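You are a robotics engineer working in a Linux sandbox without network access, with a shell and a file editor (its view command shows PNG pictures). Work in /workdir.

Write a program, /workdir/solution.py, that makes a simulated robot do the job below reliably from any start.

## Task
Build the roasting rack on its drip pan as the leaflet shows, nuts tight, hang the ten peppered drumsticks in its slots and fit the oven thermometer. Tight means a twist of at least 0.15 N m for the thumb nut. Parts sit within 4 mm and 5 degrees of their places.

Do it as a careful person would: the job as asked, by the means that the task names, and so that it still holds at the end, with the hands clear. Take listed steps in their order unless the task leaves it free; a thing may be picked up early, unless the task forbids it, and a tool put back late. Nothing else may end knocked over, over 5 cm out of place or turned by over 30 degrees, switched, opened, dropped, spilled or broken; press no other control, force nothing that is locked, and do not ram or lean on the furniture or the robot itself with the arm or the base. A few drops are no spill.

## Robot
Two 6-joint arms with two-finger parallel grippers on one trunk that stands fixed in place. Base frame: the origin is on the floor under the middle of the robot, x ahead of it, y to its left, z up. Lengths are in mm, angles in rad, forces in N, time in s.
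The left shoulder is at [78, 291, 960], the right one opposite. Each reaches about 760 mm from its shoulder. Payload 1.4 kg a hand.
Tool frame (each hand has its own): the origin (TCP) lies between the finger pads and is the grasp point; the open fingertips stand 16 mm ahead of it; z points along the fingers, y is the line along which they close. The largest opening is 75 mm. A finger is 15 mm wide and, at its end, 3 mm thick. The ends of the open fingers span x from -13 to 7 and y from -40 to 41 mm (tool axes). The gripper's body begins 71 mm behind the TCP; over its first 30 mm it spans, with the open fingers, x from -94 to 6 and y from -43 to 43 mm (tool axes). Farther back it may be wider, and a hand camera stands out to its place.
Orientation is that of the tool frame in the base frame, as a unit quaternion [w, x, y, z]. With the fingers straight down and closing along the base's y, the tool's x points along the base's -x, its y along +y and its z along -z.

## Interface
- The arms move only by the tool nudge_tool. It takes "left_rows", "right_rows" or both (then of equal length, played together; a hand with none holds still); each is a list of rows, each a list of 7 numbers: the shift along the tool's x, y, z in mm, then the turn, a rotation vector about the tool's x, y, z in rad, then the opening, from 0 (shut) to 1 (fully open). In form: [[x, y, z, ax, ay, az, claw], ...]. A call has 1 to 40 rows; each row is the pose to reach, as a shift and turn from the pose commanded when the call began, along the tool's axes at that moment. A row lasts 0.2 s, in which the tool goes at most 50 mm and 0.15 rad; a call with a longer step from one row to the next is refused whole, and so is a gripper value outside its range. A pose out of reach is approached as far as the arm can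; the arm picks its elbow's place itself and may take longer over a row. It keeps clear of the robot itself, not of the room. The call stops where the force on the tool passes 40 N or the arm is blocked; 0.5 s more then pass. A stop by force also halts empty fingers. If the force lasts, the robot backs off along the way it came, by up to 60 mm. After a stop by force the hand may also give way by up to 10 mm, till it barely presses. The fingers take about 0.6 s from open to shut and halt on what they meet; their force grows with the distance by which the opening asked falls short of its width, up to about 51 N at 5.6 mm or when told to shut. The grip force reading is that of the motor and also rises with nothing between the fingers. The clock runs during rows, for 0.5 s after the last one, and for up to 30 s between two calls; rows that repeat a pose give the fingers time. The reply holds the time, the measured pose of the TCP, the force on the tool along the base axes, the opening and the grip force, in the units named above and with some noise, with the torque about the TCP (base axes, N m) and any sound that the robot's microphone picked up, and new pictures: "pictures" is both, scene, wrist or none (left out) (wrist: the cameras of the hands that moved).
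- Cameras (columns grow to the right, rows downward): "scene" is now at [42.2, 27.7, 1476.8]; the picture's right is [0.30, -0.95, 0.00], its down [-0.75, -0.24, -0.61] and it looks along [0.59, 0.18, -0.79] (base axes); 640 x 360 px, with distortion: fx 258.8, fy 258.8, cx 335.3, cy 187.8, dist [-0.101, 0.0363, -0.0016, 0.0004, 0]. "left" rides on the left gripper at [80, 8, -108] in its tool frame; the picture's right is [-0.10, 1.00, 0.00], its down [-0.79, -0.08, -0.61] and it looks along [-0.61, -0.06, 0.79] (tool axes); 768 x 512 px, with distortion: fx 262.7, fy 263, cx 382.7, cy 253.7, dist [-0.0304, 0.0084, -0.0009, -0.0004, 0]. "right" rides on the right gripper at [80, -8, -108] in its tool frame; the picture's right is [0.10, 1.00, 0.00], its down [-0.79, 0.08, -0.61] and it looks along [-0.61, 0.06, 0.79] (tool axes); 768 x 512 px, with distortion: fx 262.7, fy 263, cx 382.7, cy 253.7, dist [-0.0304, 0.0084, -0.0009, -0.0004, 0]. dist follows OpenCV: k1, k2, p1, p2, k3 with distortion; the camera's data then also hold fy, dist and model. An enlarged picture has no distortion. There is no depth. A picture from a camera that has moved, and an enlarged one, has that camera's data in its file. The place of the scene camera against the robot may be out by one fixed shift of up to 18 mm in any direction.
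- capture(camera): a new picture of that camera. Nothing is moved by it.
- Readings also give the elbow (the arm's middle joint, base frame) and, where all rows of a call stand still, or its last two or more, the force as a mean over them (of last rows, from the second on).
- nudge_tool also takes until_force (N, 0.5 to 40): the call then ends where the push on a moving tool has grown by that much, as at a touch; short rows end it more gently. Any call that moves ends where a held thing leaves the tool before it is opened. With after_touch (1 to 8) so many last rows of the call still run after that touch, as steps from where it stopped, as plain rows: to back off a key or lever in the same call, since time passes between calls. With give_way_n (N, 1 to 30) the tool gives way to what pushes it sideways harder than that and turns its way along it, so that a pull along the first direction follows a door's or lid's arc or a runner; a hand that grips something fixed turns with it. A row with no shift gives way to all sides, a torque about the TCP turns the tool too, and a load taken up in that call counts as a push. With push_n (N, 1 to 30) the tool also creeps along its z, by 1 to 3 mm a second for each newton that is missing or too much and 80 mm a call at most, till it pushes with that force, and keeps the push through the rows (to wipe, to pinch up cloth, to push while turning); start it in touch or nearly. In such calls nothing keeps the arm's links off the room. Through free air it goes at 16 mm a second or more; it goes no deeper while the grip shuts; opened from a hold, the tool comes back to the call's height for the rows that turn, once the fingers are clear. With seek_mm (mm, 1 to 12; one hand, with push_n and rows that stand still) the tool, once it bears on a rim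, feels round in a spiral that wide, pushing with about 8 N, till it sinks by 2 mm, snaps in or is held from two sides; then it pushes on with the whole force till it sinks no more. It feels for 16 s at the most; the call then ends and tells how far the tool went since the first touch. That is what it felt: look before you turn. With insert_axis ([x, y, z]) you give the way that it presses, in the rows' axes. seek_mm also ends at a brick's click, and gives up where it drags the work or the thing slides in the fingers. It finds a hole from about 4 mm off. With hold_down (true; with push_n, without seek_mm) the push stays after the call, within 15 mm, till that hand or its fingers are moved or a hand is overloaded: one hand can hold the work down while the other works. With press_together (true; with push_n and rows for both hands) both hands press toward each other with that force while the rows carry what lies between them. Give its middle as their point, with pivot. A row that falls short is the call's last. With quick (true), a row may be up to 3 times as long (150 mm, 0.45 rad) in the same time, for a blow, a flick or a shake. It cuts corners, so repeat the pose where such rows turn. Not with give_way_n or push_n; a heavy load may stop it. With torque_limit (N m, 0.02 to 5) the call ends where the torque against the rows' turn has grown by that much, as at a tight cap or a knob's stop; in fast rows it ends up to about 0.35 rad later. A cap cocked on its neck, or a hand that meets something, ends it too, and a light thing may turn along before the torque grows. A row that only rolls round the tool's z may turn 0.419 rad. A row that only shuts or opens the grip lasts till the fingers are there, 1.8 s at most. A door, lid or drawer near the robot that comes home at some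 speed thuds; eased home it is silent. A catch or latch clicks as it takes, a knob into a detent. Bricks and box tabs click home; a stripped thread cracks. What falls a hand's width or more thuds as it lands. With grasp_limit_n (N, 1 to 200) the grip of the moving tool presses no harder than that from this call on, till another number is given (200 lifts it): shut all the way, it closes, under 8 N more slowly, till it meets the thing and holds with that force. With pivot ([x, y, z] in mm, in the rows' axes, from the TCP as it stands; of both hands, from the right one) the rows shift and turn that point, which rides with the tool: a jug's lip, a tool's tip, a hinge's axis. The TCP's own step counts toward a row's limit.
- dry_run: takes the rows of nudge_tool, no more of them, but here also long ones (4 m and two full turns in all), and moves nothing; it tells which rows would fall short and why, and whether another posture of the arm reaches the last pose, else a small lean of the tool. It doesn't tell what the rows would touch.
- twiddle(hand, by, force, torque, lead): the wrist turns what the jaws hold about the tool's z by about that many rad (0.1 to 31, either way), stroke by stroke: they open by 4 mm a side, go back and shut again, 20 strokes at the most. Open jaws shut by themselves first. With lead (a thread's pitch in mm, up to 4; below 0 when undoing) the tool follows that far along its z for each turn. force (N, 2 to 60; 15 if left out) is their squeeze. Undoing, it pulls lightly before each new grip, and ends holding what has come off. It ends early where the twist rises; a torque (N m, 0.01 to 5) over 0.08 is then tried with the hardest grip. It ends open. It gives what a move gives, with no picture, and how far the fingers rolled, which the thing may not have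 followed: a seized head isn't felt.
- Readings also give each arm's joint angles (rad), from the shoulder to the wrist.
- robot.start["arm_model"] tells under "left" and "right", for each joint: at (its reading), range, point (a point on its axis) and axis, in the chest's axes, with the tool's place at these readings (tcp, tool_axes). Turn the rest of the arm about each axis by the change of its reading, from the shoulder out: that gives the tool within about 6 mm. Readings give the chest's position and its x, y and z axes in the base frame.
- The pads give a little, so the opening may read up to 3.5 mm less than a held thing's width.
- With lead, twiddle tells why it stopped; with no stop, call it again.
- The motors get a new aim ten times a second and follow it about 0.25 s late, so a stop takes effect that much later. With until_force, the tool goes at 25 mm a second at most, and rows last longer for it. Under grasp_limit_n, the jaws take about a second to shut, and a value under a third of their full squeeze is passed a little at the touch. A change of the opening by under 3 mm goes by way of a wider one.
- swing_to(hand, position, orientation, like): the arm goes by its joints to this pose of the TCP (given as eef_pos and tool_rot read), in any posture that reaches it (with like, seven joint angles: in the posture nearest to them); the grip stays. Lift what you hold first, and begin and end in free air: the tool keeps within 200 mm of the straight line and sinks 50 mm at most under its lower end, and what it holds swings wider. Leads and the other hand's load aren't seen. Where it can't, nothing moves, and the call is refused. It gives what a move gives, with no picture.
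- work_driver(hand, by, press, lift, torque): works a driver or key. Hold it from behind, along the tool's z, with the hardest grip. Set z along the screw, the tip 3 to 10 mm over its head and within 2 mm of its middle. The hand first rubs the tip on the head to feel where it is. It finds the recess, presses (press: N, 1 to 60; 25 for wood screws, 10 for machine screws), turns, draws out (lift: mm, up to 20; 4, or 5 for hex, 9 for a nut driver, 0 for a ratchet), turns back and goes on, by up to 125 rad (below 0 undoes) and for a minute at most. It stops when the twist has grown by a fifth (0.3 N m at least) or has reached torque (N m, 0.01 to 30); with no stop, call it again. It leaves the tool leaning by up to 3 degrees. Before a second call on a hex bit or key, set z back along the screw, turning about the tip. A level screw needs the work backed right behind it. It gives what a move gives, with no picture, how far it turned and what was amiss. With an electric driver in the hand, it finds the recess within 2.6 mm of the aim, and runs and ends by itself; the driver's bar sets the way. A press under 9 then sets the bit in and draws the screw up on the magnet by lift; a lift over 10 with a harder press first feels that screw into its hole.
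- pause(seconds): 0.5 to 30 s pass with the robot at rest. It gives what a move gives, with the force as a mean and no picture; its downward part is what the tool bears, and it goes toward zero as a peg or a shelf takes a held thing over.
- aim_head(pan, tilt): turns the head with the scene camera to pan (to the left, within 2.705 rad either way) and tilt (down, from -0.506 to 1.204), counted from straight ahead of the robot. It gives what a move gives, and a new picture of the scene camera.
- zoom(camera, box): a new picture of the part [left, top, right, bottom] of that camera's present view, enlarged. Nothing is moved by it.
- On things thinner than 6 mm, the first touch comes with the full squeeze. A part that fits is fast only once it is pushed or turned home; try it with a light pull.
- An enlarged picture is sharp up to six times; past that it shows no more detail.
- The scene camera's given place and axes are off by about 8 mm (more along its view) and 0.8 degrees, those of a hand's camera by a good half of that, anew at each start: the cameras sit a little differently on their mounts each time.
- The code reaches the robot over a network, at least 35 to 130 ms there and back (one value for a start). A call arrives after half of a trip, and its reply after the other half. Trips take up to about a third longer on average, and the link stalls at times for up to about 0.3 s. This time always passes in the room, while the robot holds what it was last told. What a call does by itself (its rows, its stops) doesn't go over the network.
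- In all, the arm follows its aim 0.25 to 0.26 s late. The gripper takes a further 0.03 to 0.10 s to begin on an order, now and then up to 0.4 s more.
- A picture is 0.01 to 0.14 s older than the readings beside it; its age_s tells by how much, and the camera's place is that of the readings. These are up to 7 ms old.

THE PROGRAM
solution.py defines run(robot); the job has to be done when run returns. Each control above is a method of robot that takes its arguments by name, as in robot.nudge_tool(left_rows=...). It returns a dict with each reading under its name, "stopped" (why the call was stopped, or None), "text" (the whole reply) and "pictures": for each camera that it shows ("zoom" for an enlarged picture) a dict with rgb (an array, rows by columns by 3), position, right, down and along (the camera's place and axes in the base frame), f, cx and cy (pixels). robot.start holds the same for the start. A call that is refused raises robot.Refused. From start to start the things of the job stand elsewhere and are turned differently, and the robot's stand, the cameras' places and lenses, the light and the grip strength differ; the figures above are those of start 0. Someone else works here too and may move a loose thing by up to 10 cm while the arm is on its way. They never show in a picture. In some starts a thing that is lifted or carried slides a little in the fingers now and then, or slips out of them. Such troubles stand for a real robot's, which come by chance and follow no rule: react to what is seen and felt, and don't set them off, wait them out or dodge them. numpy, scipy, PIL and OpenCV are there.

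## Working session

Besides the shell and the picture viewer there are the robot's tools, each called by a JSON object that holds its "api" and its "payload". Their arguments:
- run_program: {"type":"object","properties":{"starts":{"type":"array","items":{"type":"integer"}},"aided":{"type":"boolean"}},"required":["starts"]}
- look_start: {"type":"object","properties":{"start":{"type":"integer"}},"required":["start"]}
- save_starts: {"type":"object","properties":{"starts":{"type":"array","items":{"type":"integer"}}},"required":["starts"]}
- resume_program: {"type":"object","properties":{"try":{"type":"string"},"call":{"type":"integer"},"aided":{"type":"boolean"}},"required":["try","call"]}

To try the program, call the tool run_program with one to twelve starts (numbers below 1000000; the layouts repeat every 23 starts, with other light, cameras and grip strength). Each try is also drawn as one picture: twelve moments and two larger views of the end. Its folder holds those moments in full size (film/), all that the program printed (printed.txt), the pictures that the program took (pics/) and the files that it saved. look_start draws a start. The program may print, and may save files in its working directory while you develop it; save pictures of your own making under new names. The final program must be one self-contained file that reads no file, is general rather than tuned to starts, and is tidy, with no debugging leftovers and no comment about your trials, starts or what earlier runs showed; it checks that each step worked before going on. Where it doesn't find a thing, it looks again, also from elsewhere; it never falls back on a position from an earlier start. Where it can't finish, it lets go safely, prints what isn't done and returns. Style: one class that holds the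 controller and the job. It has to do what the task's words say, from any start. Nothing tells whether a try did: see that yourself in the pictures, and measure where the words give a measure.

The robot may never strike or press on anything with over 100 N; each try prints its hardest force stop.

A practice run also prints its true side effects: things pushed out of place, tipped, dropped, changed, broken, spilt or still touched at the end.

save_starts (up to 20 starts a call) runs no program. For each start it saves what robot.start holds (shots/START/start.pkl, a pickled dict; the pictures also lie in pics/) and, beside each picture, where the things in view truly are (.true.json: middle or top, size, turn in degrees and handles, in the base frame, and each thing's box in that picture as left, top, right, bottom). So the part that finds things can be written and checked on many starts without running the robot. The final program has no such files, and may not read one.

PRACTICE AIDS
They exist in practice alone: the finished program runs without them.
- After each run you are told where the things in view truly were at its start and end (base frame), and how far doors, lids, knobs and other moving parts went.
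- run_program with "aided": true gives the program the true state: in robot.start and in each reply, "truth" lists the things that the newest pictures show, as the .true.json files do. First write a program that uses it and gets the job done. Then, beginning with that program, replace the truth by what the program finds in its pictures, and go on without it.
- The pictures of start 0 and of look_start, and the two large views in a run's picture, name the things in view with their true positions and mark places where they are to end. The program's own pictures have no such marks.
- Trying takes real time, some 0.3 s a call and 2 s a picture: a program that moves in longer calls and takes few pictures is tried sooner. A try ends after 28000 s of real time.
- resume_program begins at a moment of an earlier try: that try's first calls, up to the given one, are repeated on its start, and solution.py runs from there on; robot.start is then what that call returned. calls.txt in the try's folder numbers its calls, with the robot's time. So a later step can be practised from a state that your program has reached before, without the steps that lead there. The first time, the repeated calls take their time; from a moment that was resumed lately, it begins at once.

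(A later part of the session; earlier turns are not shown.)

```bash
cd /workdir/src; cat e_look.py
```

```text
    # Looking

    def landmarks(self, eye):
        """The edges of the kit that show from this place."""
        mat = rectangle_edges((0, 0, MAT_TOP), MAT_HALF, 14, 18)
        mat = edges_at(self.mat, mat[np.abs(mat[:, 1]) > 100])
        mat[faces(eye, mat), 2] = TABLE_TOP + 2
        rim = rectangle_edges((0, 0, PAN_RIM), PAN_HALF, 10, 12)
        sockets = [rectangle_edges((*corner, SOCKET_TOP), (10.5, 10.5), 5) for corner in CORNERS]
        fixed = np.vstack([mat[~over_pan(mat)], rim[~faces(eye, rim)]] + sockets)
        edges = [fixed[in_sight(eye, fixed[:, :3], self.boxes(skip=UNSEEN))]]
        for part in self.parts:
            if part.pose is not None and part.kind.landmark:
                outline = part_edges(part.kind, part.pose, eye, 4)[::part.kind.landmark]
                edges.append(outline[in_sight(eye, outline[:, :3], self.boxes(skip=UNSEEN + (part,)))])
        return np.vstack(edges)

    def covered(self, camera, view):
        """The view, with what the robot and its load hide of it masked out."""
        for hand, arm in self.arms.items():
            frames = self.shoulder(hand) @ np.array(link_frames(self.joints(hand)))
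            groups = ARM_BALLS + ((1, balls_along((0, 0, 0), (0, 0, 264), 45, 7)), (6, gripper_balls(hand, arm.width)))
            if camera == hand:
                groups = ((6, gripper_balls(hand, arm.width)[:-7]),)
                if arm.part is not None:
                    groups += ((6, part_balls(arm.part.kind, inverse(frames[6]) @ self.held(hand))),)
            for link, balls in groups if camera in (hand, "scene") else ():
                cover(view.mask, view, placed(frames[link], balls[:, :3]), balls[:, 3] + 4)
        return view

    def picture(self, hand):
        picture = self.call("capture", camera=hand)["pictures"][hand]
        self.arms[hand].read = camera_pose(picture) @ inverse(self.arms[hand].mount)
        return self.covered(hand, make_view(picture, self.camera(hand), self.gains[hand]))

    def balance(self, camera, views):
        """Takes the colour cast out of a camera's pictures, by the colour of the mat."""
        border = rectangle_edges((0, 0, MAT_TOP), np.subtract(MAT_HALF, 10), 6, 10)[:, :3]
        border = border[np.abs(border[:, 1]) > 110]
        colours = np.vstack([sample(view.soft, project(view, border))[in_view(view, project(view, border))] for view in views]) + 1
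        self.gains[camera] = self.gains[camera] * np.clip(MAT_COLOUR / np.median(colours / colours[:, 1:2], 0), 0.8, 1.25)

    def zoomed(self, camera, view, middle, half):
        size = np.array(view.image.shape[1::-1], float)
        middle = np.clip(middle, half, size - half)
        window = [int(v) for v in np.r_[middle - half, middle + half]]
        picture = self.call("zoom", camera=camera, box=window)["pictures"]["zoom"]
        return self.covered(camera, make_view(picture, view.pose, self.gains[camera]))

    def enlarged(self, camera, view, points, most=5.0):
        """An enlarged picture of these points, from a camera that has not moved since the view."""
        size = np.array(view.image.shape[1::-1], float)
        pixels = project(view, np.asarray(points, float))
        half = size / 2 * np.clip((np.ptp(pixels, axis=0) / size).max(), 1 / most, 0.9)
        return self.zoomed(camera, view, (pixels.min(0) + pixels.max(0)) / 2, half)

    def panorama(self, points):
        """A sharp picture of these points from the head, joined from enlarged ones."""
        view, times = self.survey(points), 3.6
        size = np.array(view.image.shape[1::-1], float)
        pixels = project(view, np.asarray(points, float))
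        low, high = np.maximum(pixels.min(0), 0), np.minimum(pixels.max(0), size)
        counts = np.ceil((high - low) * times / size * 1.05)
        focal, centre = view.focal * times, (view.centre - low) * times
        image = cv2.warpAffine(view.image, np.c_[times * np.eye(2), -low * times], tuple(int(v) for v in (high - low) * times))
        for tile in np.array(grid(*map(np.arange, counts))).T:
            part = self.zoomed("scene", view, low + (high - low) * (tile + 0.5) / counts, size / 2 / times)
            ratio = focal / part.focal
            cv2.warpAffine(part.image, np.c_[ratio * np.eye(2), centre - ratio * part.centre], image.shape[1::-1], image,
                           cv2.INTER_LINEAR, cv2.BORDER_TRANSPARENT)
        picture = {"rgb": image, "f": focal, "cx": centre[0] + 0.5, "cy": centre[1] + 0.5}
        return self.covered("scene", make_view(picture, view.pose, self.gains["scene"]))

    def learn_errors(self, hand, slopes, fit):
        """Takes over a fit of some quantities that depend on the arm's errors by these slopes."""
        arm = self.arms[hand]
        expected = slopes @ arm.covariance @ slopes.T
        gain = arm.covariance @ slopes.T @ np.linalg.inv(expected)
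        arm.errors = arm.errors + gain @ fit.values
        arm.covariance = arm.covariance - gain @ (expected - fit.covariance) @ gain.T

    def rough_matches(self, view, edges, spread):
        """A few changes of a camera's pose that put the edges about where the red of the mat ends."""
        best, edges = np.zeros((1, 6)), edges[::len(edges) // 200 + 1]
        for share, blur in ((1.2, 9), (0.45, 5), (0.2, 3), (0.1, 2)):
            changes = best[self.random.integers(len(best), size=4000)]
            changes = changes + share * self.random.multivariate_normal(np.zeros(6), spread, 4000)
            poses = frame(view.pose[:3, 3] + changes[:, :3], turn(changes[:, 3:]) @ view.pose[:3, :3])
            scores = edge_scores(view, edge_field(redness(view), blur), edges_at(view.pose @ inverse(poses), edges))
            best = changes[np.argsort(-scores)[:40]]
        return best[:12:3]

    def look(self, hand):
        """A picture from a hand, matched to the kit; the match corrects the model of the arm."""
        arm = self.arms[hand]
        view = self.picture(hand)
        joints = self.motor_joints(hand)
        if arm.seen_at is not None:
            kept = np.ones(len(arm.errors))
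            kept[PASSING] = np.exp(-0.05 - 2 * np.abs(joints - arm.seen_at).max())
            arm.errors = arm.errors * kept
            arm.covariance = arm.covariance * np.outer(kept, kept) + np.diag((1 - kept ** 2) * ERROR_PRIOR[1] ** 2)
        arm.seen_at = joints
        pose = view.pose = self.camera(hand)
        slopes = np.array([difference(self.camera(hand, arm.errors + 1e-4 * probe), pose) / 1e-4
                           for probe in np.eye(len(arm.errors))]).T
        spread = slopes @ arm.covariance @ slopes.T
        doubt = np.sqrt(np.trace(spread[3:, 3:]) + np.trace(spread[:3, :3]) / 250 ** 2)
        edges = thinned(view, self.landmarks(pose[:3, 3]))

        def attempt(covariance, start, reaches):
            return fit_edges([view], lambda change, _: edges_at(pose @ inverse(nudged(pose, change)), edges),
                             slopes @ covariance @ slopes.T, reaches, start)

        fit = attempt(arm.covariance, None, (5, 3, 2))
        if doubt > 1.0 * DEG:
            fits = [attempt(arm.covariance, start, (7, 5, 3, 2, 2)) for start in self.rough_matches(view, edges, spread)]
            fit = max([fit] + fits, key=lambda each: each.hits)
        elif fit.share < 0.72:
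            wider = arm.covariance.copy()
            wider[PASSING, PASSING] += np.diag(3 * ERROR_PRIOR[1, PASSING]) ** 2
            second = attempt(wider, None, (12, 8, 5, 3, 2))
            if second.hits > max(45, 1.15 * fit.hits) and second.share > 0.55:
                fit, arm.covariance = second, wider
        view.matched = fit.hits >= 35 and fit.share > 0.5
        doubtful = not view.matched or fit.share < 0.58 or np.linalg.norm(fit.values[:3]) > 8
        if doubtful and "unexplored" not in self.obstacles and self.survey(RACK).pushed:
            return self.look(hand)
        if view.matched:
            self.learn_errors(hand, slopes, fit)
            view.pose = self.camera(hand)
        return view

    def find_site(self):
        """Finds the mat with the pan on it, and the leaflet, with the head camera."""
        self.site, self.mat = frame((440, 30, 0)), np.eye(4)
        for pan, tilt in ((0, 1.0), (0.25, 0.95), (-0.25, 0.95)):
            picture = self.call("aim_head", pan=pan, tilt=tilt)["pictures"]["scene"]
            view = self.covered("scene", make_view(picture, inverse(self.site) @ camera_pose(picture), self.gains["scene"]))
            mat = level_search(view, redness(view), self.landmarks(view.pose[:3, 3])[::2],
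                               ((12, 3 * DEG, (14, 22, 5), 4), (4, DEG, (3, 3, 3), 2.5)))
            edges, level = self.landmarks(placed(inverse(mat), [view.pose[:3, 3]])[0]), mat @ frame((0, 0, MAT_TOP))
            fit = fit_edges([view], lambda change, _: edges_at(nudged(level, change) @ frame((0, 0, -MAT_TOP)), edges),
                            [20, 20, 12, 0.7 * DEG, 0.7 * DEG, 3 * DEG], (8, 5, 3, 2, 2))
            if fit.share > 0.5:
                mat = nudged(mat, fit.values * [1, 1, 0, 0, 0, 1])
                self.site, self.head_error = self.site @ mat, frame((0, 0, MAT_TOP)) @ inverse(nudged(level, fit.values)) @ mat
                view.pose = self.head_error @ inverse(mat) @ view.pose
                self.leaflet = find_leaflet(view)
                self.balance("scene", [view])
                return
        raise Trouble("the mat with the pan is not in sight")

    def place_room(self):
        """Records the obstacles other than the parts."""
        chest = frame(np.mean([self.shoulder(hand)[:3, 3] for hand in HANDS], 0), self.site[:3, :3].T)
        self.obstacles.update(robot=robot_boxes(chest), pan=pan_boxes(),
                              sockets=[block((*corner - 10.5, TABLE_TOP), (*corner + 10.5, SOCKET_TOP)) for corner in CORNERS],
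                              holders=[block((-12, -12, 0), (12, 12, 18), self.mat @ holder) for holder in HOLDERS],
                              leaflet=[block((-8, -216, -160), (305, 216, 8), self.mat @ self.leaflet)],
                              ground=[block((-240, -620, 600), (600, 620, TABLE_TOP - BRUSH), self.mat),
                                      block((*np.negative(MAT_HALF), 700), (*MAT_HALF, MAT_TOP - BRUSH), self.mat)])

    def face(self, points):
        """Turns the head to some points, and gives its view."""
        way = placed(self.site, [np.mean(points, 0)])[0] - HEAD
        picture = self.call("aim_head", pan=float(np.arctan2(way[1], way[0])),
                            tilt=float(min(1.2, np.arctan2(-way[2], np.hypot(*way[:2])))))["pictures"]["scene"]
        return self.covered("scene", make_view(picture, self.head_error @ inverse(self.site) @ camera_pose(picture), self.gains["scene"]))

    def survey(self, points):
        """The head's view of some points, matched to the kit; the match also tells whether the pan has been pushed."""
        view = self.face(points)
        pose, views = view.pose, [view, self.enlarged("scene", view, points)]
        landmarks = self.landmarks(pose[:3, 3])
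        shown = {id(each): thinned(each, landmarks) for each in views}

        def motion(change):
            return frame((*change[6:8], 0), spin(2, change[8]))

        def shape(change, each):
            edges = shown[id(each)]
            return edges_at(pose @ inverse(nudged(pose, change)), np.where(over_pan(edges)[:, None], edges_at(motion(change), edges), edges))

        head = [3, 3, 3, 0.3 * DEG, 0.3 * DEG, 0.3 * DEG]
        fit = fit_edges(views, shape, head + [2, 2, 0.7 * DEG], (5, 3, 2, 2))
        edges = shown[id(view)][over_pan(shown[id(view)])]
        if len(edges) > 20:
            rough = level_search(view, view.soft, edges, ((8, 3 * DEG, (13, 13, 4), 1.8), (2.5, DEG, (3, 3, 3), 1)))
            second = fit_edges(views, shape, head + [50, 50, 10 * DEG], (5, 3, 2, 2), np.r_[np.zeros(6), difference(rough, np.eye(4))[[0, 1, 5]]])
            fit = second if second.hits > 1.03 * fit.hits + 6 else fit
        way = np.linalg.norm(fit.values[6:] * [1, 1, 150])
        view.pushed = fit.hits >= 40 and way > 1.8
        if fit.hits >= 40:
            view.pose = inverse(motion(fit.values)) @ nudged(pose, fit.values)
            self.head_error = view.pose @ inverse(pose) @ self.head_error
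        if view.pushed:
            self.follow_pan(motion(fit.values))
            if way > 8:
                raise Trouble("the pan has been pushed")
        return view

    def follow_pan(self, motion):
        """Moves the site frame along with the pan; all that is not over the pan stays behind."""
        back = inverse(motion)
        self.site, self.mat, self.head_error = self.site @ motion, back @ self.mat, self.head_error @ motion
        for part in self.parts:
            if part.pose is not None and not over_pan(middle_of(part.kind, part.pose)):
                part.pose = back @ part.pose
        for arm in self.arms.values():
            arm.covariance[SHOULDER_SHIFT, SHOULDER_SHIFT] += np.diag([1.5, 1.5, 0]) ** 2
            if arm.part is not None and not over_pan(arm.source[:3, 3]):
                arm.source, arm.lifted = back @ arm.source, back @ arm.lifted
        self.place_room()

    def calibrate(self, hand):
        """Shows the kit to a hand's camera from several postures, then finds the fingers in its pictures."""
        arm, inward = self.arms[hand], MIRROR[hand]
        way = -self.shoulder(hand)[:2, 3]
        self.set_jaws(hand, FULL_OPENING)
        for attempt in range(3):
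            arm.errors, arm.covariance, views = ERROR_PRIOR[0].copy(), np.diag(ERROR_PRIOR[1] ** 2), []
            for aside, out, height, lean, roll, tilt in np.roll(VIEWPOINTS, attempt, 0):
                heading = np.arctan2(way[1], way[0]) - inward * aside * DEG
                origin = self.shoulder(hand)[:3, 3] * [1, 1, 0] + (out * np.cos(heading), out * np.sin(heading), height)
                pose = frame(origin, pointing(heading, lean * DEG) @ spin(0, inward * tilt * DEG) @ spin(2, -inward * roll * DEG))
                if self.strain(hand, pose[None, None], self.boxes(), FULL_OPENING, least=5)[0] < np.inf:
                    self.travel(hand, pose)
                    views.append(self.look(hand))
            if sum(view.matched for view in views) >= max(4, len(views) - 1) and self.find_fingers(hand, views):
                self.balance(hand, views)
                return
        raise Trouble("the %s hand's camera could not be matched to the kit" % hand)

    def find_fingers(self, hand, views):
        arm = self.arms[hand]
        mount, edges = nudged(arm.mount, arm.errors[MOUNT]), finger_edges(arm.width)
        views = [Record(**{**vars(view), "pose": mount, "mask": None}) for view in views]
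        shifts = np.array(grid(*[np.arange(-9, 9.1, 1.2)] * 3)).T
        start = shifts[np.argmax(sum(edge_scores(view, edge_field(view.soft, 1.5), edges_at(frame(-shifts), edges)) for view in views))]
        fit = fit_edges(views, lambda change, _: edges_at(mount @ inverse(nudged(mount, change)), edges),
                        arm.covariance[MOUNT, MOUNT], (3, 2, 2), np.r_[start, 0, 0, 0])
        if fit.share > 0.5:
            self.learn_errors(hand, np.eye(len(arm.errors))[MOUNT], fit)
        return fit.share > 0.5
```

```bash
cd /workdir/src; cat f_find.py
```

```text
    # Finding the parts

    def known(self, kind, fitted=False):
        return [part for part in self.parts if part.kind is kind and part.fitted == fitted and part.pose is not None]

    def missing(self, kind):
        return kind.count - sum(part.kind is kind for part in self.parts)

    def occupant(self, kind, goal, fitted=True):
        """The part of this kind that stands at a goal, if any."""
        return next((part for part in self.known(kind, fitted)
                     if part.pose[2, 2] > 0.9 and np.linalg.norm(part.pose[:3, 3] - goal[:3, 3]) < 26), None)

    def forget(self, parts):
        self.parts = [part for part in self.parts if not any(part is other for other in parts)]

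    def give_up(self, part):
        """Takes a part off the record, and keeps the head from finding it at that spot again for a while."""
        self.vain_spots.append((part.kind.name, middle_of(part.kind, part.pose)))
        self.forget([part])

    def ground(self, low, high, step=4.0):
        """Spots on whatever a part can lie on, between two corners."""
        x, y = grid(*(np.arange(low[k], high[k], step) for k in (0, 1)))
        on_pan, on_mat = np.c_[x, y], placed(inverse(self.mat), np.c_[x, y, 0 * x])[:, :2]
        under = [(np.abs(on_pan) < PAN_HALF).all(1), (np.abs(on_mat) < MAT_HALF).all(1), ((on_mat > TABLE[0]) & (on_mat < TABLE[1])).all(1)]
        spots = np.c_[x, y, np.select(under, [PAN_FLOOR, MAT_TOP, TABLE_TOP])]
        on_plate = spots[(np.abs(on_pan) < PLATE_HALF).all(1)] * [1, 1, 0] + PLATE_TOP * UP
        spots = np.vstack([spots[np.any(under, 0)]] + [on_plate for _ in self.known(PLATE, fitted=True)])
        return spots[distances(spots + 20 * UP, self.obstacles["leaflet"]) > 0]

    def unexplained(self, view, but):
        """The view with the edges of the pan and the leaflet, and the parts on record but for these, masked out."""
        walls = np.vstack([rectangle_edges((0, 0, z), np.subtract(PAN_HALF, inward), 4, 10)
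                           for z, inward in ((PAN_RIM, 1), (PAN_RIM - 8, 3), (PAN_FLOOR, 7), (MAT_TOP, 2))]
                          + [edges_at(self.mat @ self.leaflet, line_edges((0, -215, 0), (0, 215, 0), 100))])
        balls = np.vstack([np.c_[walls[:, :3], np.full(len(walls), 4.5)], np.c_[CORNERS, np.full((4, 2), (770, 18))]])
        balls = balls[in_sight(view.pose[:3, 3], balls[:, :3], self.plate_boxes())]
        for part in self.parts:
            if part.pose is not None and not any(part is other for other in but) and not (part.kind is PLATE and part.fitted):
                balls = np.vstack([balls, part_balls(part.kind, part.pose) + [0, 0, 0, 3 + 12 * (part.kind is PLATE)]])
        return Record(**{**vars(view), "mask": cover(view.mask.copy(), view, balls[:, :3], balls[:, 3])})

    def plate_boxes(self):
        return [each for plate in self.known(PLATE, fitted=True) for each in part_boxes(PLATE, plate.pose)]

    def sighted(self, view, kind, spots, most, but=()):
        """Poses of parts in a view that are neither on record, but for these, nor in each other's way."""
        others, found = self.boxes(skip=FIXTURES + tuple(but)), []
        spots = spots[in_sight(view.pose[:3, 3], spots + 12 * UP, self.plate_boxes())]

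        def candidates():
            if kind is LEG:
                yield from (standing_leg(view, holder, 0.18) for holder in self.mat @ HOLDERS)
                yield from (standing_leg(view, socket, 0.02) for socket in SOCKETS)
            rest = self.unexplained(view, but)
            for fit in search(rest, kind, spots, self.random, most):
                if fit.score > 0.33 and fit.share > 0.55:
                    yield lying_leg(rest, fit.pose) if kind is LEG else fit.pose

        for pose in candidates():
            balls = None if pose is None else part_balls(kind, pose)
            if pose is not None and (distances(balls[:, :3], others) > 0.4 * balls[:, 3]).all():
                found, others = found + [pose], others + part_boxes(kind, pose)
                if len(found) == most:
                    break
        return found

    def take_stock(self, view, kind, spots):
        """Puts the missing parts of a kind that a view shows on record."""
        if self.missing(kind):
            self.parts += [part_at(kind, pose) for pose in self.sighted(view, kind, spots, self.missing(kind))]

    def overview(self, kinds):
        """Looks over the table with the head, for the missing parts of these kinds."""
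        self.park()
        corners = placed(self.mat, corners_of((*np.subtract(TABLE[0], 25), TABLE_TOP), (*TABLE[1], TABLE_TOP + 40)))
        view = self.panorama(corners)
        for kind in kinds:
            spots = self.ground(corners.min(0), corners.max(0))
            for name, spot in self.vain_spots:
                spots = spots[(np.linalg.norm(spots[:, :2] - spot[:2], axis=1) > 20) | (name != kind.name)]
            self.take_stock(view, kind, spots)

    def aim_hand(self, point, aside=0.0):
        """Brings a hand's camera to where it sees a point from about this far aside; returns that hand, if any."""
        turned_by, lean, distance = grid(np.arange(-90, 91, 15) * DEG, np.arange(-20, 50, 15) * DEG, (200, 260, 320))
        options = []
        for hand in HANDS:
            way = point - self.shoulder(hand)[:3, 3]
            eyes = self.arms[hand].mount[:3, 3] + distance[:, None] * np.array([-0.35, 0, 0.94])
            tools = frame(point, pointing(np.arctan2(way[1], way[0]) + turned_by, lean)) @ frame(-eyes)
            costs = self.strain(hand, tools[:, None], self.boxes(), FULL_OPENING, least=7.9)
            costs += 2 * np.abs(turned_by - aside) + np.abs(lean) + distance / 200 + np.linalg.norm(way) / 300
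            options.append((costs.min(), hand, tools[costs.argmin()]))
        cost, hand, tool = min(options, key=lambda option: option[0])
        if cost == np.inf:
            return None
        self.park(but=hand)
        self.arms[hand].opening = FULL_OPENING
        self.travel(hand, tool)
        return hand

    def find(self, kinds):
        """Looks for the missing parts of these kinds: with the head, then with the hands from all sides, till one of the first is found."""
        if any(self.missing(kind) for kind in kinds):
            self.overview(kinds)
        spots = [spot for name, spot in self.vain_spots if name == kinds[0].name][-3:]
        for spot in spots + [np.array([x, y, MAT_TOP]) for y in (-430, -200, 0, 200, 430) for x in (150, -90)]:
            for aside in (-0.8, 0.8):
                hand = not self.known(kinds[0]) and self.aim_hand(spot, aside)
                if hand:
                    view = self.look(hand)
                    for kind in kinds:
                        self.take_stock(view, kind, self.ground(spot - 170, spot + 170))
        if not self.known(kinds[0]):
            self.vain_spots = []

    def close_look(self, hand, part):
        """Finds a part again from the hand above it; False if it is not near its place on record."""
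        view = self.look(hand)
        kind, middle, around = part.kind, middle_of(part.kind, part.pose), self.boxes(skip=UNSEEN + (part,))
        if kind is DRUMSTICK and part.pose[2, 2] > 0.7:
            fit = self.sight_fitted(part, hand, view)
            part.pose = fit.pose if fit.score > kind.plain else part.pose
            return True
        near = self.enlarged(hand, view, surroundings(kind, part.pose, 14))
        fits = [refit(near, kind, part.pose, resting_spread(kind), around, self.random)]
        if kind in (NUT, THERMOMETER):
            spots = self.ground(middle - 14, middle + 14, 2)
            fits += search(near, kind, spots[np.abs(spots[:, 2] - middle[2]) < 45], self.random, 1)
        scores = pose_scores(near, edge_field(near.soft, near.scale), kind, np.array([fit.pose for fit in fits]), 2.5)
        fit = fits[np.argmax(scores + [fit.share for fit in fits])]
        if kind is NUT or kind is THERMOMETER and fit.pose[2, 2] < -0.9:
            level = fit_part([near], kind, rested(kind, fit.pose), resting_spread(kind) * np.diag([1, 1, 4, 0.1, 0.1, 1]), around)
            fit = level if level.share > fit.share - 0.1 else fit
        if fit.share > (0.66 if kind is NUT else 0.55):
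            part.pose = fit.pose
            return True
        for pose in self.sighted(view, kind, self.ground(middle - 130, middle + 130), 1, but=(part,)):
            part.pose = pose
            return False
        self.give_up(part)
        raise Trouble("a %s is no longer where it was" % kind.name)

    def sight_plate(self, hand, view):
        """Measures how the plate lies in a hand, from the head, which has not moved since the view. Gives the places of its holes."""
        self.check_grip(hand)
        pose = self.held(hand)
        near = self.enlarged("scene", view, placed(pose, corners_of((-170, -85, 0), (170, 85, 0))))
        fit = refit(near, PLATE, pose, np.diag([3, 3, 2.5, 0.02, 0.02, 0.03]) ** 2, (), self.random)
        if fit.share > 0.5:
            self.arms[hand].hold = inverse(self.tool(hand)) @ fit.pose
        return placed(self.held(hand), HOLES * np.sign(pose[0, 0]))

    def sight_mouth(self, hand, view, place):
        """The held part's place, by where the hand's camera, which has not moved since the view, sees what it slips into or over."""
        kind = self.arms[hand].part.kind
        mouth = shifted(place, kind.depth * UP)
        edges = edges_at(mouth, kind.mouth(placed(inverse(mouth), [view.pose[:3, 3]])[0], 1.5))
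        near = self.enlarged(hand, view, placed(mouth, corners_of((-22, -22, -22), (22, 22, 10))))
        shifts = np.array(grid(*[np.arange(-6, 6.1, 0.5)] * 2, [0])).T
        scores = edge_scores(near, edge_field(near.soft, near.scale), edges_at(frame(shifts), edges))
        fit = fit_edges([near], lambda shift, _: edges_at(frame(shift), edges), [2, 2, 1], (3, 2, 2),
                        shifts[np.argmax(scores - 0.002 * (shifts ** 2).sum(1))])
        if fit.share > 0.5:
            return shifted(place, fit.values)
        self.survey(RACK)
        return place

    def check_hold(self, hand):
        """Measures how the part lies between the fingers; returns the view."""
        self.check_grip(hand)
        arm = self.arms[hand]
        kind, view = arm.part.kind, self.look(hand)
        camera, near = ("scene", self.survey(RACK)) if kind is THERMOMETER and end_on(kind, arm.hold) else (hand, view)
        tool, fingers = self.tool(hand), finger_boxes(arm.width)
        hold = inverse(tool) @ self.held(hand)
        if kind is not DRUMSTICK:
            near = self.enlarged(camera, near, surroundings(kind, tool @ hold, 22 if kind is LEG else 10))
        near = Record(**{**vars(near), "pose": inverse(tool) @ near.pose, "mask": None})
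        # The part can slide along the pads, most of all downward, and turn about the point where they meet it.
        lever = middle_of(kind, hold) - [0, 0, 8]
        slopes = np.block([[np.eye(3), np.cross(np.eye(3), lever).T], [np.zeros((3, 3)), np.eye(3)]])
        spread = slopes @ np.diag([1.5, 0.7, 1.5, 0.012, 0.04, 0.02]) ** 2 @ slopes.T
        if kind is DRUMSTICK:
            arm.hold = fit_part([near], kind, swung(near, hold), spread, fingers).pose
            return view
        fit = refit(near, kind, hold, spread, fingers, self.random)
        for slip in range(-6, 40 if kind is LEG else 10, 3) if fit.share < 0.85 and kind is not THERMOMETER else ():
            slipped = fit_part([near], kind, shifted(hold, -slip * tool[2, :3] * [1, 0, 1]), spread, fingers)
            fit = slipped if slipped.share > fit.share + 0.06 else fit
        if fit.share > 0.45:
            arm.hold = fit.pose
        if kind is LEG:
            arm.hold = fit_part([near], kind, traced_to_foot(near, arm.hold), spread / 9, fingers, (2, 2)).pose
        return view

    def sight_fitted(self, part, camera, view):
        """Fits a part that should be in its place, from a camera that has not moved since the view."""
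        kind = part.kind
        near = self.enlarged(camera, view, surroundings(kind, part.pose, 12))
        return fit_in_place(near, kind, part.pose, self.boxes(skip=UNSEEN + (part,)), self.random)

    def rack_view(self):
        self.park()
        return self.survey(RACK)

    def confirm(self, part, goal):
        """Makes sure that a part is in its place; what the head's camera doubts, a hand's camera settles."""
        kind, tolerance = part.kind, part.kind.tolerance + part.allowance

        def miss(fit):
            offset = (fit.pose[:3, 3] - goal[:3, 3]) * [1, 1, kind is not NUT]
            return np.linalg.norm(offset) if fit.score > kind.plain else np.inf

        fit = self.sight_fitted(part, "scene", self.rack_view())
        hand = miss(fit) > tolerance and self.aim_hand(placed(part.pose, [kind.holds.heights[0] * UP])[0])
        if hand:
            fit = min(fit, self.sight_fitted(part, hand, self.look(hand)), key=miss)
        if miss(fit) == np.inf:
            self.forget([part])
            raise Trouble("a %s is not in its place" % kind.name)
        if miss(fit) > tolerance:
            part.pose, part.fitted, part.allowance = fit.pose, False, part.allowance + 0.4
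            raise Trouble("a %s sits %.1f mm off its place" % (kind.name, miss(fit)))
        return fit

    def reclaim(self, kind, goal):
        """Takes a missing part on record again if the head sees it in its place after all."""
        part = part_at(kind, goal, fitted=True)
        if self.sight_fitted(part, "scene", self.rack_view()).score > kind.plain:
            self.parts.append(part)
            self.confirm(part, goal)
```

```bash
cd /workdir/src; cat g_handle.py
```

```text
    # Handling

    def backed_off(self, tools, distance):
        """Tool poses drawn back, half along the fingers and half upward."""
        return shifted(tools, distance * unit(UP - tools[..., :3, 2]))

    def standing_off(self, hand, tool):
        """The tool pose drawn back so far that the hand is well clear of everything, if it can be."""
        tools = self.backed_off(tool, np.array([[50], [65], [80], [95]]))
        joints, gaps = self.solve(hand, tools), np.full(len(tools), -np.inf)
        reached = self.margin(hand, joints) > 0.04
        if reached.any():
            gaps[reached] = self.clearance(hand, joints[reached], self.boxes(), self.arms[hand].opening)
        return tools[np.argmax(np.minimum(gaps, 14))]

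    def awkwardness(self, tools):
        """The camera has to look down on the work, and level jaws are best."""
        return 30 * np.maximum(tools[..., 2, :3] @ CAMERA_AXIS + 0.4, 0) ** 2 + 2 * np.abs(tools[..., 2, 1])

    def hold_costs(self, kind, poses, skip=(), rise=32, taking=False):
        """For each pose of a part, and each hold of either hand: the cost of that hold, and the tool's pose."""
        holds = kind.holds
        alike = poses[:, None] @ frame(axes=spin(2, np.arange(kind.alike) * 2 * np.pi / kind.alike))
        tools = alike[:, None] @ (holds.takes if taking else holds.tools)[:, None]
        widths = np.broadcast_to(holds.widths[:, None], tools.shape[:3])
        likely = (tools[..., 2, 2] < -0.1) & (np.abs(tools[..., 2, 1]) < 0.72) & np.isfinite(holds.costs)[:, None]
        boxes, results = self.boxes(skip=skip), []
        for hand in HANDS:
            costs = np.full(tools.shape[:3], np.inf)
            for k, width in zip(*grid(np.arange(len(poses)), np.unique(holds.widths))):
                chosen = likely[k] & (widths[k] == width)
                if chosen.any():
                    some = tools[k, chosen]
                    ways = np.stack([some, shifted(some, rise * UP), self.backed_off(some, 50)], 1)
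                    hidden = ~in_sight(middle_of(kind, poses[k]), placed(ways[:, 2], [CAMERA_PLACE])[:, 0], boxes)
                    strain = self.strain(hand, ways, boxes, width + JAW_ROOM, least=0.3 if width < 5 else 2)
                    costs[k, chosen] = strain + self.awkwardness(some) + 3 * hidden
            best = costs.argmin(2)
            results.append((costs.min(2) + holds.costs / 2, np.take_along_axis(tools, best[..., None, None, None], 2)[:, :, 0]))
        return [np.concatenate(each, 1) for each in zip(*results)]

    def slot_strain(self, hand, tools, goal, skip=()):
        ways = np.stack([shifted(tools, 7 * UP), shifted(tools, (0, 60 * np.sign(goal[1, 3]), 9)), self.backed_off(tools, 50)], 1)
        return self.strain(hand, ways, self.boxes(skip=skip), 28 + JAW_ROOM) + self.awkwardness(tools)

    def slot_costs(self, goal, skip):
        """The same for a drumstick in its slot. It swings in the fingers, so every hold leads to the hand's best pose."""
        heading, lean = grid(np.arange(0, 360, 7.5) * DEG, np.arange(0, 80, 10) * DEG)
        tools = knuckle_holds(knuckle_of(goal), heading, lean)
        costs = np.array([self.slot_strain(hand, tools, goal, skip) for hand in HANDS]) + 3 * np.abs(np.cos(heading))
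        count = len(DRUMSTICK.holds.costs)
        return np.repeat(costs.min(1), count)[None], np.repeat(tools[costs.argmin(1)], count, 0)[None]

    def straightened(self, hand, goal, tool):
        """A tool pose at a slot, turned from this one, as far as there is room, till the held drumstick hangs straight."""
        self.check_hold(hand)
        righting, shares = np.cross((tool @ self.arms[hand].hold)[:3, 2], UP), np.linspace(0, 1, 9)
        tools = np.array([self.carrying(hand, goal, nudged(tool, np.r_[0, 0, 0, share * righting])) for share in shares])
        return tools[np.argmin(self.slot_strain(hand, tools, goal) + (righting @ righting) * ((1 - shares) / 0.035) ** 2)]

    def stops(self, kind, goal):
        """Poses in which a part can be set down, away from a goal."""
        if kind is LEG:
            return np.array([socket for socket in SOCKETS if np.linalg.norm(socket - goal) > 10
                             and not self.occupant(LEG, socket) and not self.occupant(LEG, socket, fitted=False)])
        if kind not in (NUT, THERMOMETER):
            return ()
        spots = np.vstack([self.ground((-120, -520), (121, -519), 30), self.ground((-120, -390), (121, 391), 30)])
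        spots = spots[spots[:, 2] < PAN_FLOOR]
        spots = spots[distances(spots + 12 * UP, self.boxes(skip=("ground", "robot"))) > (40 if kind is NUT else 70)]
        for spot, gap in [(goal[:3, 3], 170)] + [(spot, 55) for _, spot in self.vain_spots]:
            spots = spots[np.linalg.norm(spots - spot, axis=1) > gap]
        chosen = []
        for hand, out in zip(*grid(HANDS, (260, 360, 460))) if len(spots) else ():
            reach = np.linalg.norm(spots[:, :2] - self.shoulder(hand)[:2, 3], axis=1)
            chosen.append(np.argmin(np.abs(reach - out) + 0.15 * np.abs(spots[:, 1]) + 500 * (spots[:, 1] * MIRROR[hand] > 0)))
        poses = [posed(kind, spot + height * UP, spin(2, heading * DEG) @ spin(1, tilt * DEG))
                 for spot in spots[sorted(set(chosen))] for tilt, height, headings in kind.rests[:3]
                 for heading in range(0, 360, 30 if tilt % 180 else 360)]
        return np.array(poses + [frame((x, 0, PLATE_TOP)) for x in (-100, -55, 55) if kind is NUT])

    def next_move(self, kind, goal):
        """The first move that takes a part to a goal.

        Where no one hold serves well all the way, the part is set down at stops and taken anew."""
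        astray = self.occupant(kind, goal, fitted=False)
        parts, skip = ([astray], (astray,)) if astray else (self.known(kind), ())
        if not parts:
            raise Trouble("no %s is in sight" % kind.name)
        taking, tools = map(np.concatenate, zip(*(self.hold_costs(kind, part.pose[None], (part,), taking=True) for part in parts)))
        if kind is DRUMSTICK:
            (onward,), (ends,) = self.slot_costs(goal, skip)
            taking += [[5.0 * (part.pose[1, 3] * goal[1, 3] < 0)] for part in parts]
            if astray:
                taking, tools = self.slot_costs(shifted(astray.pose, 3 * UP), skip)
        else:
            (onward,), (ends,) = self.hold_costs(kind, goal[None], skip, kind.depth + 14)
        places, final = np.repeat(goal[None], len(onward), 0), np.ones(len(onward), bool)
        stops = self.stops(kind, goal)
        if len(stops) and taking.min() + onward.min() + 2 * REGRASP_COST < (taking + onward).min():
            costs, halts = self.hold_costs(kind, stops, rise=45 if kind is LEG else 32)
            # A part that is set down a step or two off its resting tilt settles by itself.
            runs, offsets = np.arange(len(onward)).reshape(-1, 36), np.array([0] if kind is LEG else [0, 1, -1, 2, -2])
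            steps, askew = np.array([np.roll(runs, offset, 1).ravel() for offset in offsets]), 3 * offsets[:, None] ** 2
            for _ in range(3):
                setting = costs[:, steps] + askew + (costs + onward).min(1)[:, None, None] + REGRASP_COST
                stop, step = np.divmod(setting.reshape(-1, len(onward)).argmin(0), len(offsets))
                better = np.flatnonzero(setting.min((0, 1)) < onward)
                onward[better], places[better], final[better] = setting.min((0, 1))[better], stops[stop[better]], False
                ends[better] = halts[stop[better], steps[step[better], better]]
        which, best = divmod(np.argmin(taking + onward), len(onward))
        if taking[which, best] + onward[best] == np.inf:
            return self.clearing_move(parts)
        return planned(parts[which], best, tools[which, best], ends[best], places[best], final[best])

    def clearing_move(self, blocked):
        """A move that takes a small loose part out of the way of one of these parts."""
        for part in blocked:
            for other in self.known(THERMOMETER) + self.known(NUT):
                stops = self.stops(other.kind, part.pose)
                if other is not part and len(stops) and np.linalg.norm(middle_of(other.kind, other.pose) - part.pose[:3, 3]) < 140:
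                    (taking,), (tools,) = self.hold_costs(other.kind, other.pose[None], (other,), taking=True)
                    costs, halts = self.hold_costs(other.kind, stops)
                    stop, best = divmod(np.argmin(costs + taking), len(taking))
                    if costs[stop, best] + taking[best] < np.inf:
                        return planned(other, best, tools[best], halts[stop, best], stops[stop], False)
        for part in blocked:
            self.give_up(part)
        raise Trouble("no %s is within reach" % blocked[0].kind.name)

    def lift_way(self, move, pose):
        """Tool poses that lift a part off its pose. A drumstick is drawn up over its thick end till it hangs,
        with the hand leaning a little less than it will at the slot."""
        hand, kind, tool = move.hand, move.part.kind, self.tool(move.hand)
        if kind is not DRUMSTICK or pose[2, 2] > 0.7:
            return self.reachable(hand, shifted(tool, np.linspace(0, kind.lift, kind.lift // 8 + 2)[:, None] * UP))
        knuckle = knuckle_of(pose)
        inward, outward = unit((self.shoulder(hand)[:3, 3] - knuckle) * [1, 1, 0]), unit(pose[:3, 2] * [-1, -1, 0])
        pull, aside, lean = grid((0, 30, 60, 90), np.arange(-30, 31, 15) * DEG, np.arange(-10, 60, 10) * DEG)
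        ends = knuckle_holds(knuckle + 75 * outward + 162 * UP + pull[:, None] * inward, heading_of(tool) + aside, lean)
        changes = np.array([difference(end, tool) for end in ends])
        ways = np.array([[nudged(tool, change * share ** np.array([1.6, 1.6, 1, 1, 1, 1])) for share in np.linspace(0, 1, 17)]
                         for change in changes])
        costs = self.strain(hand, ways[:, 4::2], self.boxes(), 28, least=0.5)
        costs += pull / 40 + 2 * np.abs(aside) + 4 * np.abs(lean + 0.12 - lean_of(move.end))
        if costs.min() == np.inf:
            raise Trouble("there is no room to lift a drumstick")
        return ways[costs.argmin()]

    def pick_up(self, move):
        """Takes a part as planned; False if it turns out to lie elsewhere."""
        hand, part, kind = move.hand, move.part, move.part.kind
        arm, before = self.arms[hand], part.pose
        self.park(but=hand)
        arm.opening = move.width + JAW_ROOM
        self.travel(hand, self.standing_off(hand, move.tool))
        if not self.close_look(hand, part):
            return False
        grip = frame(move.height * UP)
        shift, (old, new) = (part.pose @ grip - before @ grip)[:3, 3], (before[:3, 2], part.pose[:3, 2])
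        if np.linalg.norm(shift) > 10 or old @ new < np.cos(9 * DEG):
            return False
        yaw = np.cross(old, new)[2] if abs(old[2]) < 0.9 else difference(part.pose, before)[5] * (kind.alike < 8)
        tool = nudged(move.tool, np.r_[shift * [1, 1, 1 if kind is NUT else 0.5], 0, 0, yaw])
        self.slide(hand, self.backed_off(tool, 8), step=12)
        self.settle(hand, tool, 1.5)
        width = self.set_jaws(hand, 0, kind.squeeze)
        if not -4.5 < width - move.width < 3 or width < 0.4:
            self.forget([part] if width < 0.3 * move.width else [])
            raise Trouble("the fingers shut to %.1f mm on a %s" % (width, kind.name))
        # The pads centre the part and square it up.
        hold = inverse(self.tool(hand)) @ part.pose @ grip
        hold[1, 3] = 0
        squared = hold[1, :3] * (np.abs(hold[1, :3]) > 0.7 if kind is LEG or abs(hold[1, 2]) > 0.7 else [1, 1, 0])
        arm.hold = nudged(hold, np.r_[0, 0, 0, np.cross(hold[:3, :3] @ squared, [0, 1, 0])]) @ inverse(grip)
        arm.source, part.pose = part.pose, None
        try:
            arm.lifted = self.lift_way(move, arm.source)
        except Trouble:
            part.pose = arm.source
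            raise
        arm.part, arm.grip_width = part, width
        self.follow(hand, self.solve(hand, arm.lifted))
        self.check_grip(hand)
        return True

    def check_grip(self, hand):
        arm = self.arms[hand]
        if arm.width < 0.6 * arm.grip_width:
            kind = arm.part.kind
            self.forget([arm.part])
            arm.part, self.obstacles["fallen back"] = None, part_boxes(kind, arm.source)
            raise Trouble("a %s slipped out of the fingers" % kind.name)

    def carrying(self, hand, place, tool):
        """The tool pose, near this one, that puts the held part at a place."""
        arm = self.arms[hand]
        if arm.part.kind is DRUMSTICK:
            return shifted(tool, knuckle_of(place) - knuckle_of(tool @ arm.hold))
        sector = 2 * np.pi / arm.part.kind.alike
        about = (inverse(place) @ tool @ arm.hold)[:2, :2]
        about = np.arctan2(about[1, 0] - about[0, 1], about[0, 0] + about[1, 1])
        about = about if sector < 0.5 else np.round(about / sector) * sector
        return place @ frame(axes=spin(2, about)) @ inverse(arm.hold)

    def let_go(self, hand, pose, fitted=False):
        """Opens the fingers, with the arm's push taken off first, and draws the hand back. Returns the part."""
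        arm = self.arms[hand]
        self.slide(hand, self.tool(hand), learn=0)
        part, arm.part = arm.part, None
        part.pose, part.fitted = pose, fitted
        self.draw_back(hand)
        return part

    def draw_back(self, hand):
        arm = self.arms[hand]
        if arm.opening == 0:
            self.set_jaws(hand, arm.width + JAW_ROOM, 200)
        tool = self.tool(hand)
        length = np.linalg.norm(self.standing_off(hand, tool) - tool)
        way = self.backed_off(tool, np.r_[0, 4, np.arange(14, length, 14), length][:, None])
        self.follow(hand, self.solve(hand, self.reachable(hand, way)))

    def set_down(self, hand, tool, place):
        self.travel(hand, shifted(tool, 25 * UP))
        self.check_grip(hand)
        self.look(hand)
        self.slide(hand, shifted(tool, -3 * UP), step=4, learn=0)
        self.let_go(hand, place)

    def hovering(self, hand, place, tool, variety):
        """A tool pose from which the held part and its place show side by side."""
        kind, tool = self.arms[hand].part.kind, self.carrying(hand, place, tool)
        inward, across = -unit(place[:3, 3] * [1, 1, 0]), unit(tool[:3, 1] * [1, 1, 0])
        aside = np.copysign(26, across @ inward) * across + 20 * (inward - across * (across @ inward))
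        share, gap = grid((0, 0.5, 1) if kind is LEG else (0,), np.linspace(8, kind.hover, 6))
        tools = shifted(tool, share[:, None] * aside + (kind.depth + gap[:, None]) * UP)
        joints = self.solve(hand, tools)
        free = self.margin(hand, joints) > 0.03
        free[free] = self.clearance(hand, joints[free], self.boxes(), self.arms[hand].width) > 3
        return tools[np.argmax(free * (gap + 30 * share + variety * self.random.random(len(gap))))]

    def sink(self, hand, tool, depth):
        """From just over the mouth, lowers the held part as long as it gives way. If it is stopped early, it is lifted out again."""
        arm = self.arms[hand]
        place = tool @ arm.hold
        levels = [depth + 4, *np.linspace(depth - 7, -6, int(depth / 22) + 2)]
        for start, end, step, lag in zip(levels, levels[1:], (2.5, 5, 5, 5, 5), (3.6, 9, 9, 9, 9)):
            self.plumb(hand, tool, start, end, step)
            self.check_grip(hand)
            height = (self.held(hand) - place)[2, 3]
            if height > end + lag:
                break
        sunk = height < min(depth / 2, 13)
        if sunk and arm.part.kind is NUT:
            self.check_hold(hand)
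            *aside, height = (self.held(hand) - place)[:3, 3]
            sunk = height < 0.6 * depth and np.hypot(*aside) < 3.2
        if not sunk:
            self.plumb(hand, tool, end, depth + 7, 7)
        return sunk

    def mate(self, hand, place, tool):
        """Lowers the held part into or over its place; where it is stopped at the mouth, it is lifted and tried elsewhere."""
        arm, depth, misses = self.arms[hand], self.arms[hand].part.kind.depth, []
        for attempt in range(arm.part.kind.tries):
            self.travel(hand, self.hovering(hand, place, tool, 20 * attempt))
            tip = arm.hold[:3, 3]
            view = self.check_hold(hand)
            misses = misses if np.linalg.norm(arm.hold[:3, 3] - tip) < 2 else []
            seat = self.sight_mouth(hand, view, place)
            self.glide(hand, shifted(self.carrying(hand, seat, tool), (depth + 9) * UP))
            for _ in range(4):
                guess = best_guess(self.random, seat[:3, 3] - view.pose[:3, 3], np.zeros((1, 3)), misses)
                tool = self.carrying(hand, nudged(seat, guess), tool)
                self.settle(hand, shifted(tool, (depth + 4) * UP), 0.6, [arm.hold[:3, 3]], height=0.25)
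                misses.append([(self.held(hand) - seat)[:2, 3]])
                if self.sink(hand, tool, depth):
                    return
        raise Trouble("a %s does not go into its place" % arm.part.kind.name)

    def bring(self, kind, goal):
        """Picks up a part with a hold that serves at the goal; returns the hand and the tool's pose there."""
        for _ in range(10):
            move = self.next_move(kind, goal)
            if not self.pick_up(move):
                continue
            if move.final:
                return move.hand, move.end
            if move.part.kind is LEG:
                self.mate(move.hand, move.place, move.end)
                self.let_go(move.hand, move.place)
            else:
                self.set_down(move.hand, move.end, move.place)
        raise Trouble("a %s cannot be got into a hold that serves" % kind.name)

    def put_back(self, hand):
        """Returns the held part to where it was taken from."""
        arm = self.arms[hand]
        self.check_grip(hand)
        if arm.part.kind is LEG and arm.source[2, 2] > 0.9:
            self.mate(hand, arm.source, arm.lifted[0])
        else:
            self.glide(hand, arm.lifted[-1])
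            self.follow(hand, self.solve(hand, arm.lifted[::-1]), learn=0)
        self.let_go(hand, arm.source)

    def recover(self):
        """Gets both hands empty and clear of the work."""
        for hand, arm in self.arms.items():
            arm.spurned.append(arm.aim)
            for _ in range(2):
                with suppress(*self.troubles):
                    if arm.part is not None:
                        self.put_back(hand)
            if arm.part is not None:
                self.forget([arm.part])
                arm.part = None
            with suppress(*self.troubles):
                if arm.opening == 0 or self.clearance(hand, self.joints(hand), self.boxes(), arm.width) < 10:
                    self.draw_back(hand)
        with suppress(*self.troubles):
            self.park()
            if "pan" in self.obstacles and "unexplored" not in self.obstacles:
                self.survey(RACK)
        self.obstacles.pop("fallen back", None)

    # Screwing

    def stroke_plan(self, nut, seat):
        """The hand, its lean and the two headings of the longest clockwise stroke round a nut on its stud."""
        plans = []
        for hand, lean in zip(*grid(HANDS, np.arange(0, 70, 10) * DEG)):
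            way = seat[:3, 3] - self.shoulder(hand)[:3, 3]
            headings = np.arctan2(way[1], way[0]) + np.arange(93, -94, -3) * DEG
            ways = shifted(nut_holds(seat, headings, lean)[:, None], np.array([[4], [12]]) * UP)
            free = np.isfinite(self.strain(hand, ways, self.boxes(skip=(nut,)), NUT_OPENING, least=3))
            free &= self.margin(hand, self.solve(hand, ways)).min(1) > 0.12
            plans += [Record(hand=str(hand), seat=seat, lean=lean, first=headings[start], last=headings[end - 1])
                      for start, end in np.flatnonzero(np.diff(np.r_[0, free, 0])).reshape(-1, 2) if end > start + 5]
        if not plans:
            raise Trouble("no hand can turn a nut")
        return max(plans, key=lambda plan: plan.first - plan.last - 0.8 * plan.lean)

    def go_round(self, plan, start, end, step, **options):
        """Swings the tool round a nut from one heading to another."""
        headings = start + (end - start) * eased(int(abs(end - start) / step) + 1)
        self.follow(plan.hand, self.solve(plan.hand, nut_holds(plan.seat, headings, plan.lean)), **options)

    def check_nut_grip(self, hand):
        if not 18 < self.arms[hand].width < 28:
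            raise Trouble("the fingers miss a nut")

    def run_down(self, plan, nut):
        """Turns a nut down to its seat and a little on, in quick strokes with a grip that slips once it is seated."""
        step, slipped = 0.24 if plan.lean else 0.4, False
        while nut.pose[2, 3] > PLATE_TOP - 0.3 * THREAD_PITCH and not slipped:
            with suppress(Trouble):
                self.go_round(plan, plan.first, plan.last, step, learn=0, quick=True, opening=0, grasp_limit_n=RUNNING_SQUEEZE)
            self.check_nut_grip(plan.hand)
            slipped = not self.arms[plan.hand].in_step
            nut.pose = shifted(nut.pose, (plan.last + 0.08 - plan.first) / (2 * np.pi) * THREAD_PITCH * UP)
            self.go_round(plan, plan.last, plan.first, step, quick=True, opening=NUT_OPENING, grasp_limit_n=200)

    def test_stroke(self, plan, idle=None):
        """A slow stroke, which gives the twist read at each of its steps.

        Without the twists of an idle stroke it is idle itself; with them it grips, and ends once the nut resists."""
        hand, twists = plan.hand, []
        headings = np.linspace(plan.first, max(plan.last, plan.first - 1.2), 4)
        self.settle(hand, nut_holds(plan.seat, plan.first, plan.lean), 1.5, tries=2)
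        if idle is not None:
            self.set_jaws(hand, 0, TESTING_SQUEEZE)
            self.check_nut_grip(hand)
        for k, (start, end) in enumerate(zip(headings, headings[1:])):
            self.go_round(plan, start, end, 0.13, learn=0)
            twists.append(self.arms[hand].torque[2])
            if idle is not None and twists[k] > idle[k] + TIGHT_TWIST:
                break
        self.go_round(plan, end, plan.first, 0.24, quick=True, opening=NUT_OPENING, grasp_limit_n=200)
        return np.array(twists)

    def tighten(self, nut, seat):
        """Runs a nut down its stud, and turns it on until it resists a twist well over the one asked for."""
        plan = self.stroke_plan(nut, seat)
        hand, start = plan.hand, nut_holds(seat, plan.first, plan.lean)
        self.park(but=hand)
        self.arms[hand].opening = NUT_OPENING
        self.travel(hand, self.backed_off(start, 32))
        self.look(hand)
        self.slide(hand, shifted(start, 6 * UP), step=8)
        idle = self.test_stroke(plan)
        for _ in range(5):
            self.run_down(plan, nut)
            twists = self.test_stroke(plan, idle)
            nut.tight = twists[-1] > idle[len(twists) - 1] + TIGHT_TWIST
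            nut.pose = seat if nut.tight else shifted(seat, 0.7 * THREAD_PITCH * UP)
            if nut.tight:
                break
        self.draw_back(hand)
        height = self.confirm(nut, seat).pose[2, 3] - PLATE_TOP
        if height > 3 or not nut.tight:
            # A nut that is still high and turns freely has not caught the thread, and is put on anew.
            nut.pose, nut.fitted, nut.tight = shifted(seat, height * UP), nut.tight or height < 4.5, False
            raise Trouble("a nut does not come tight")
```

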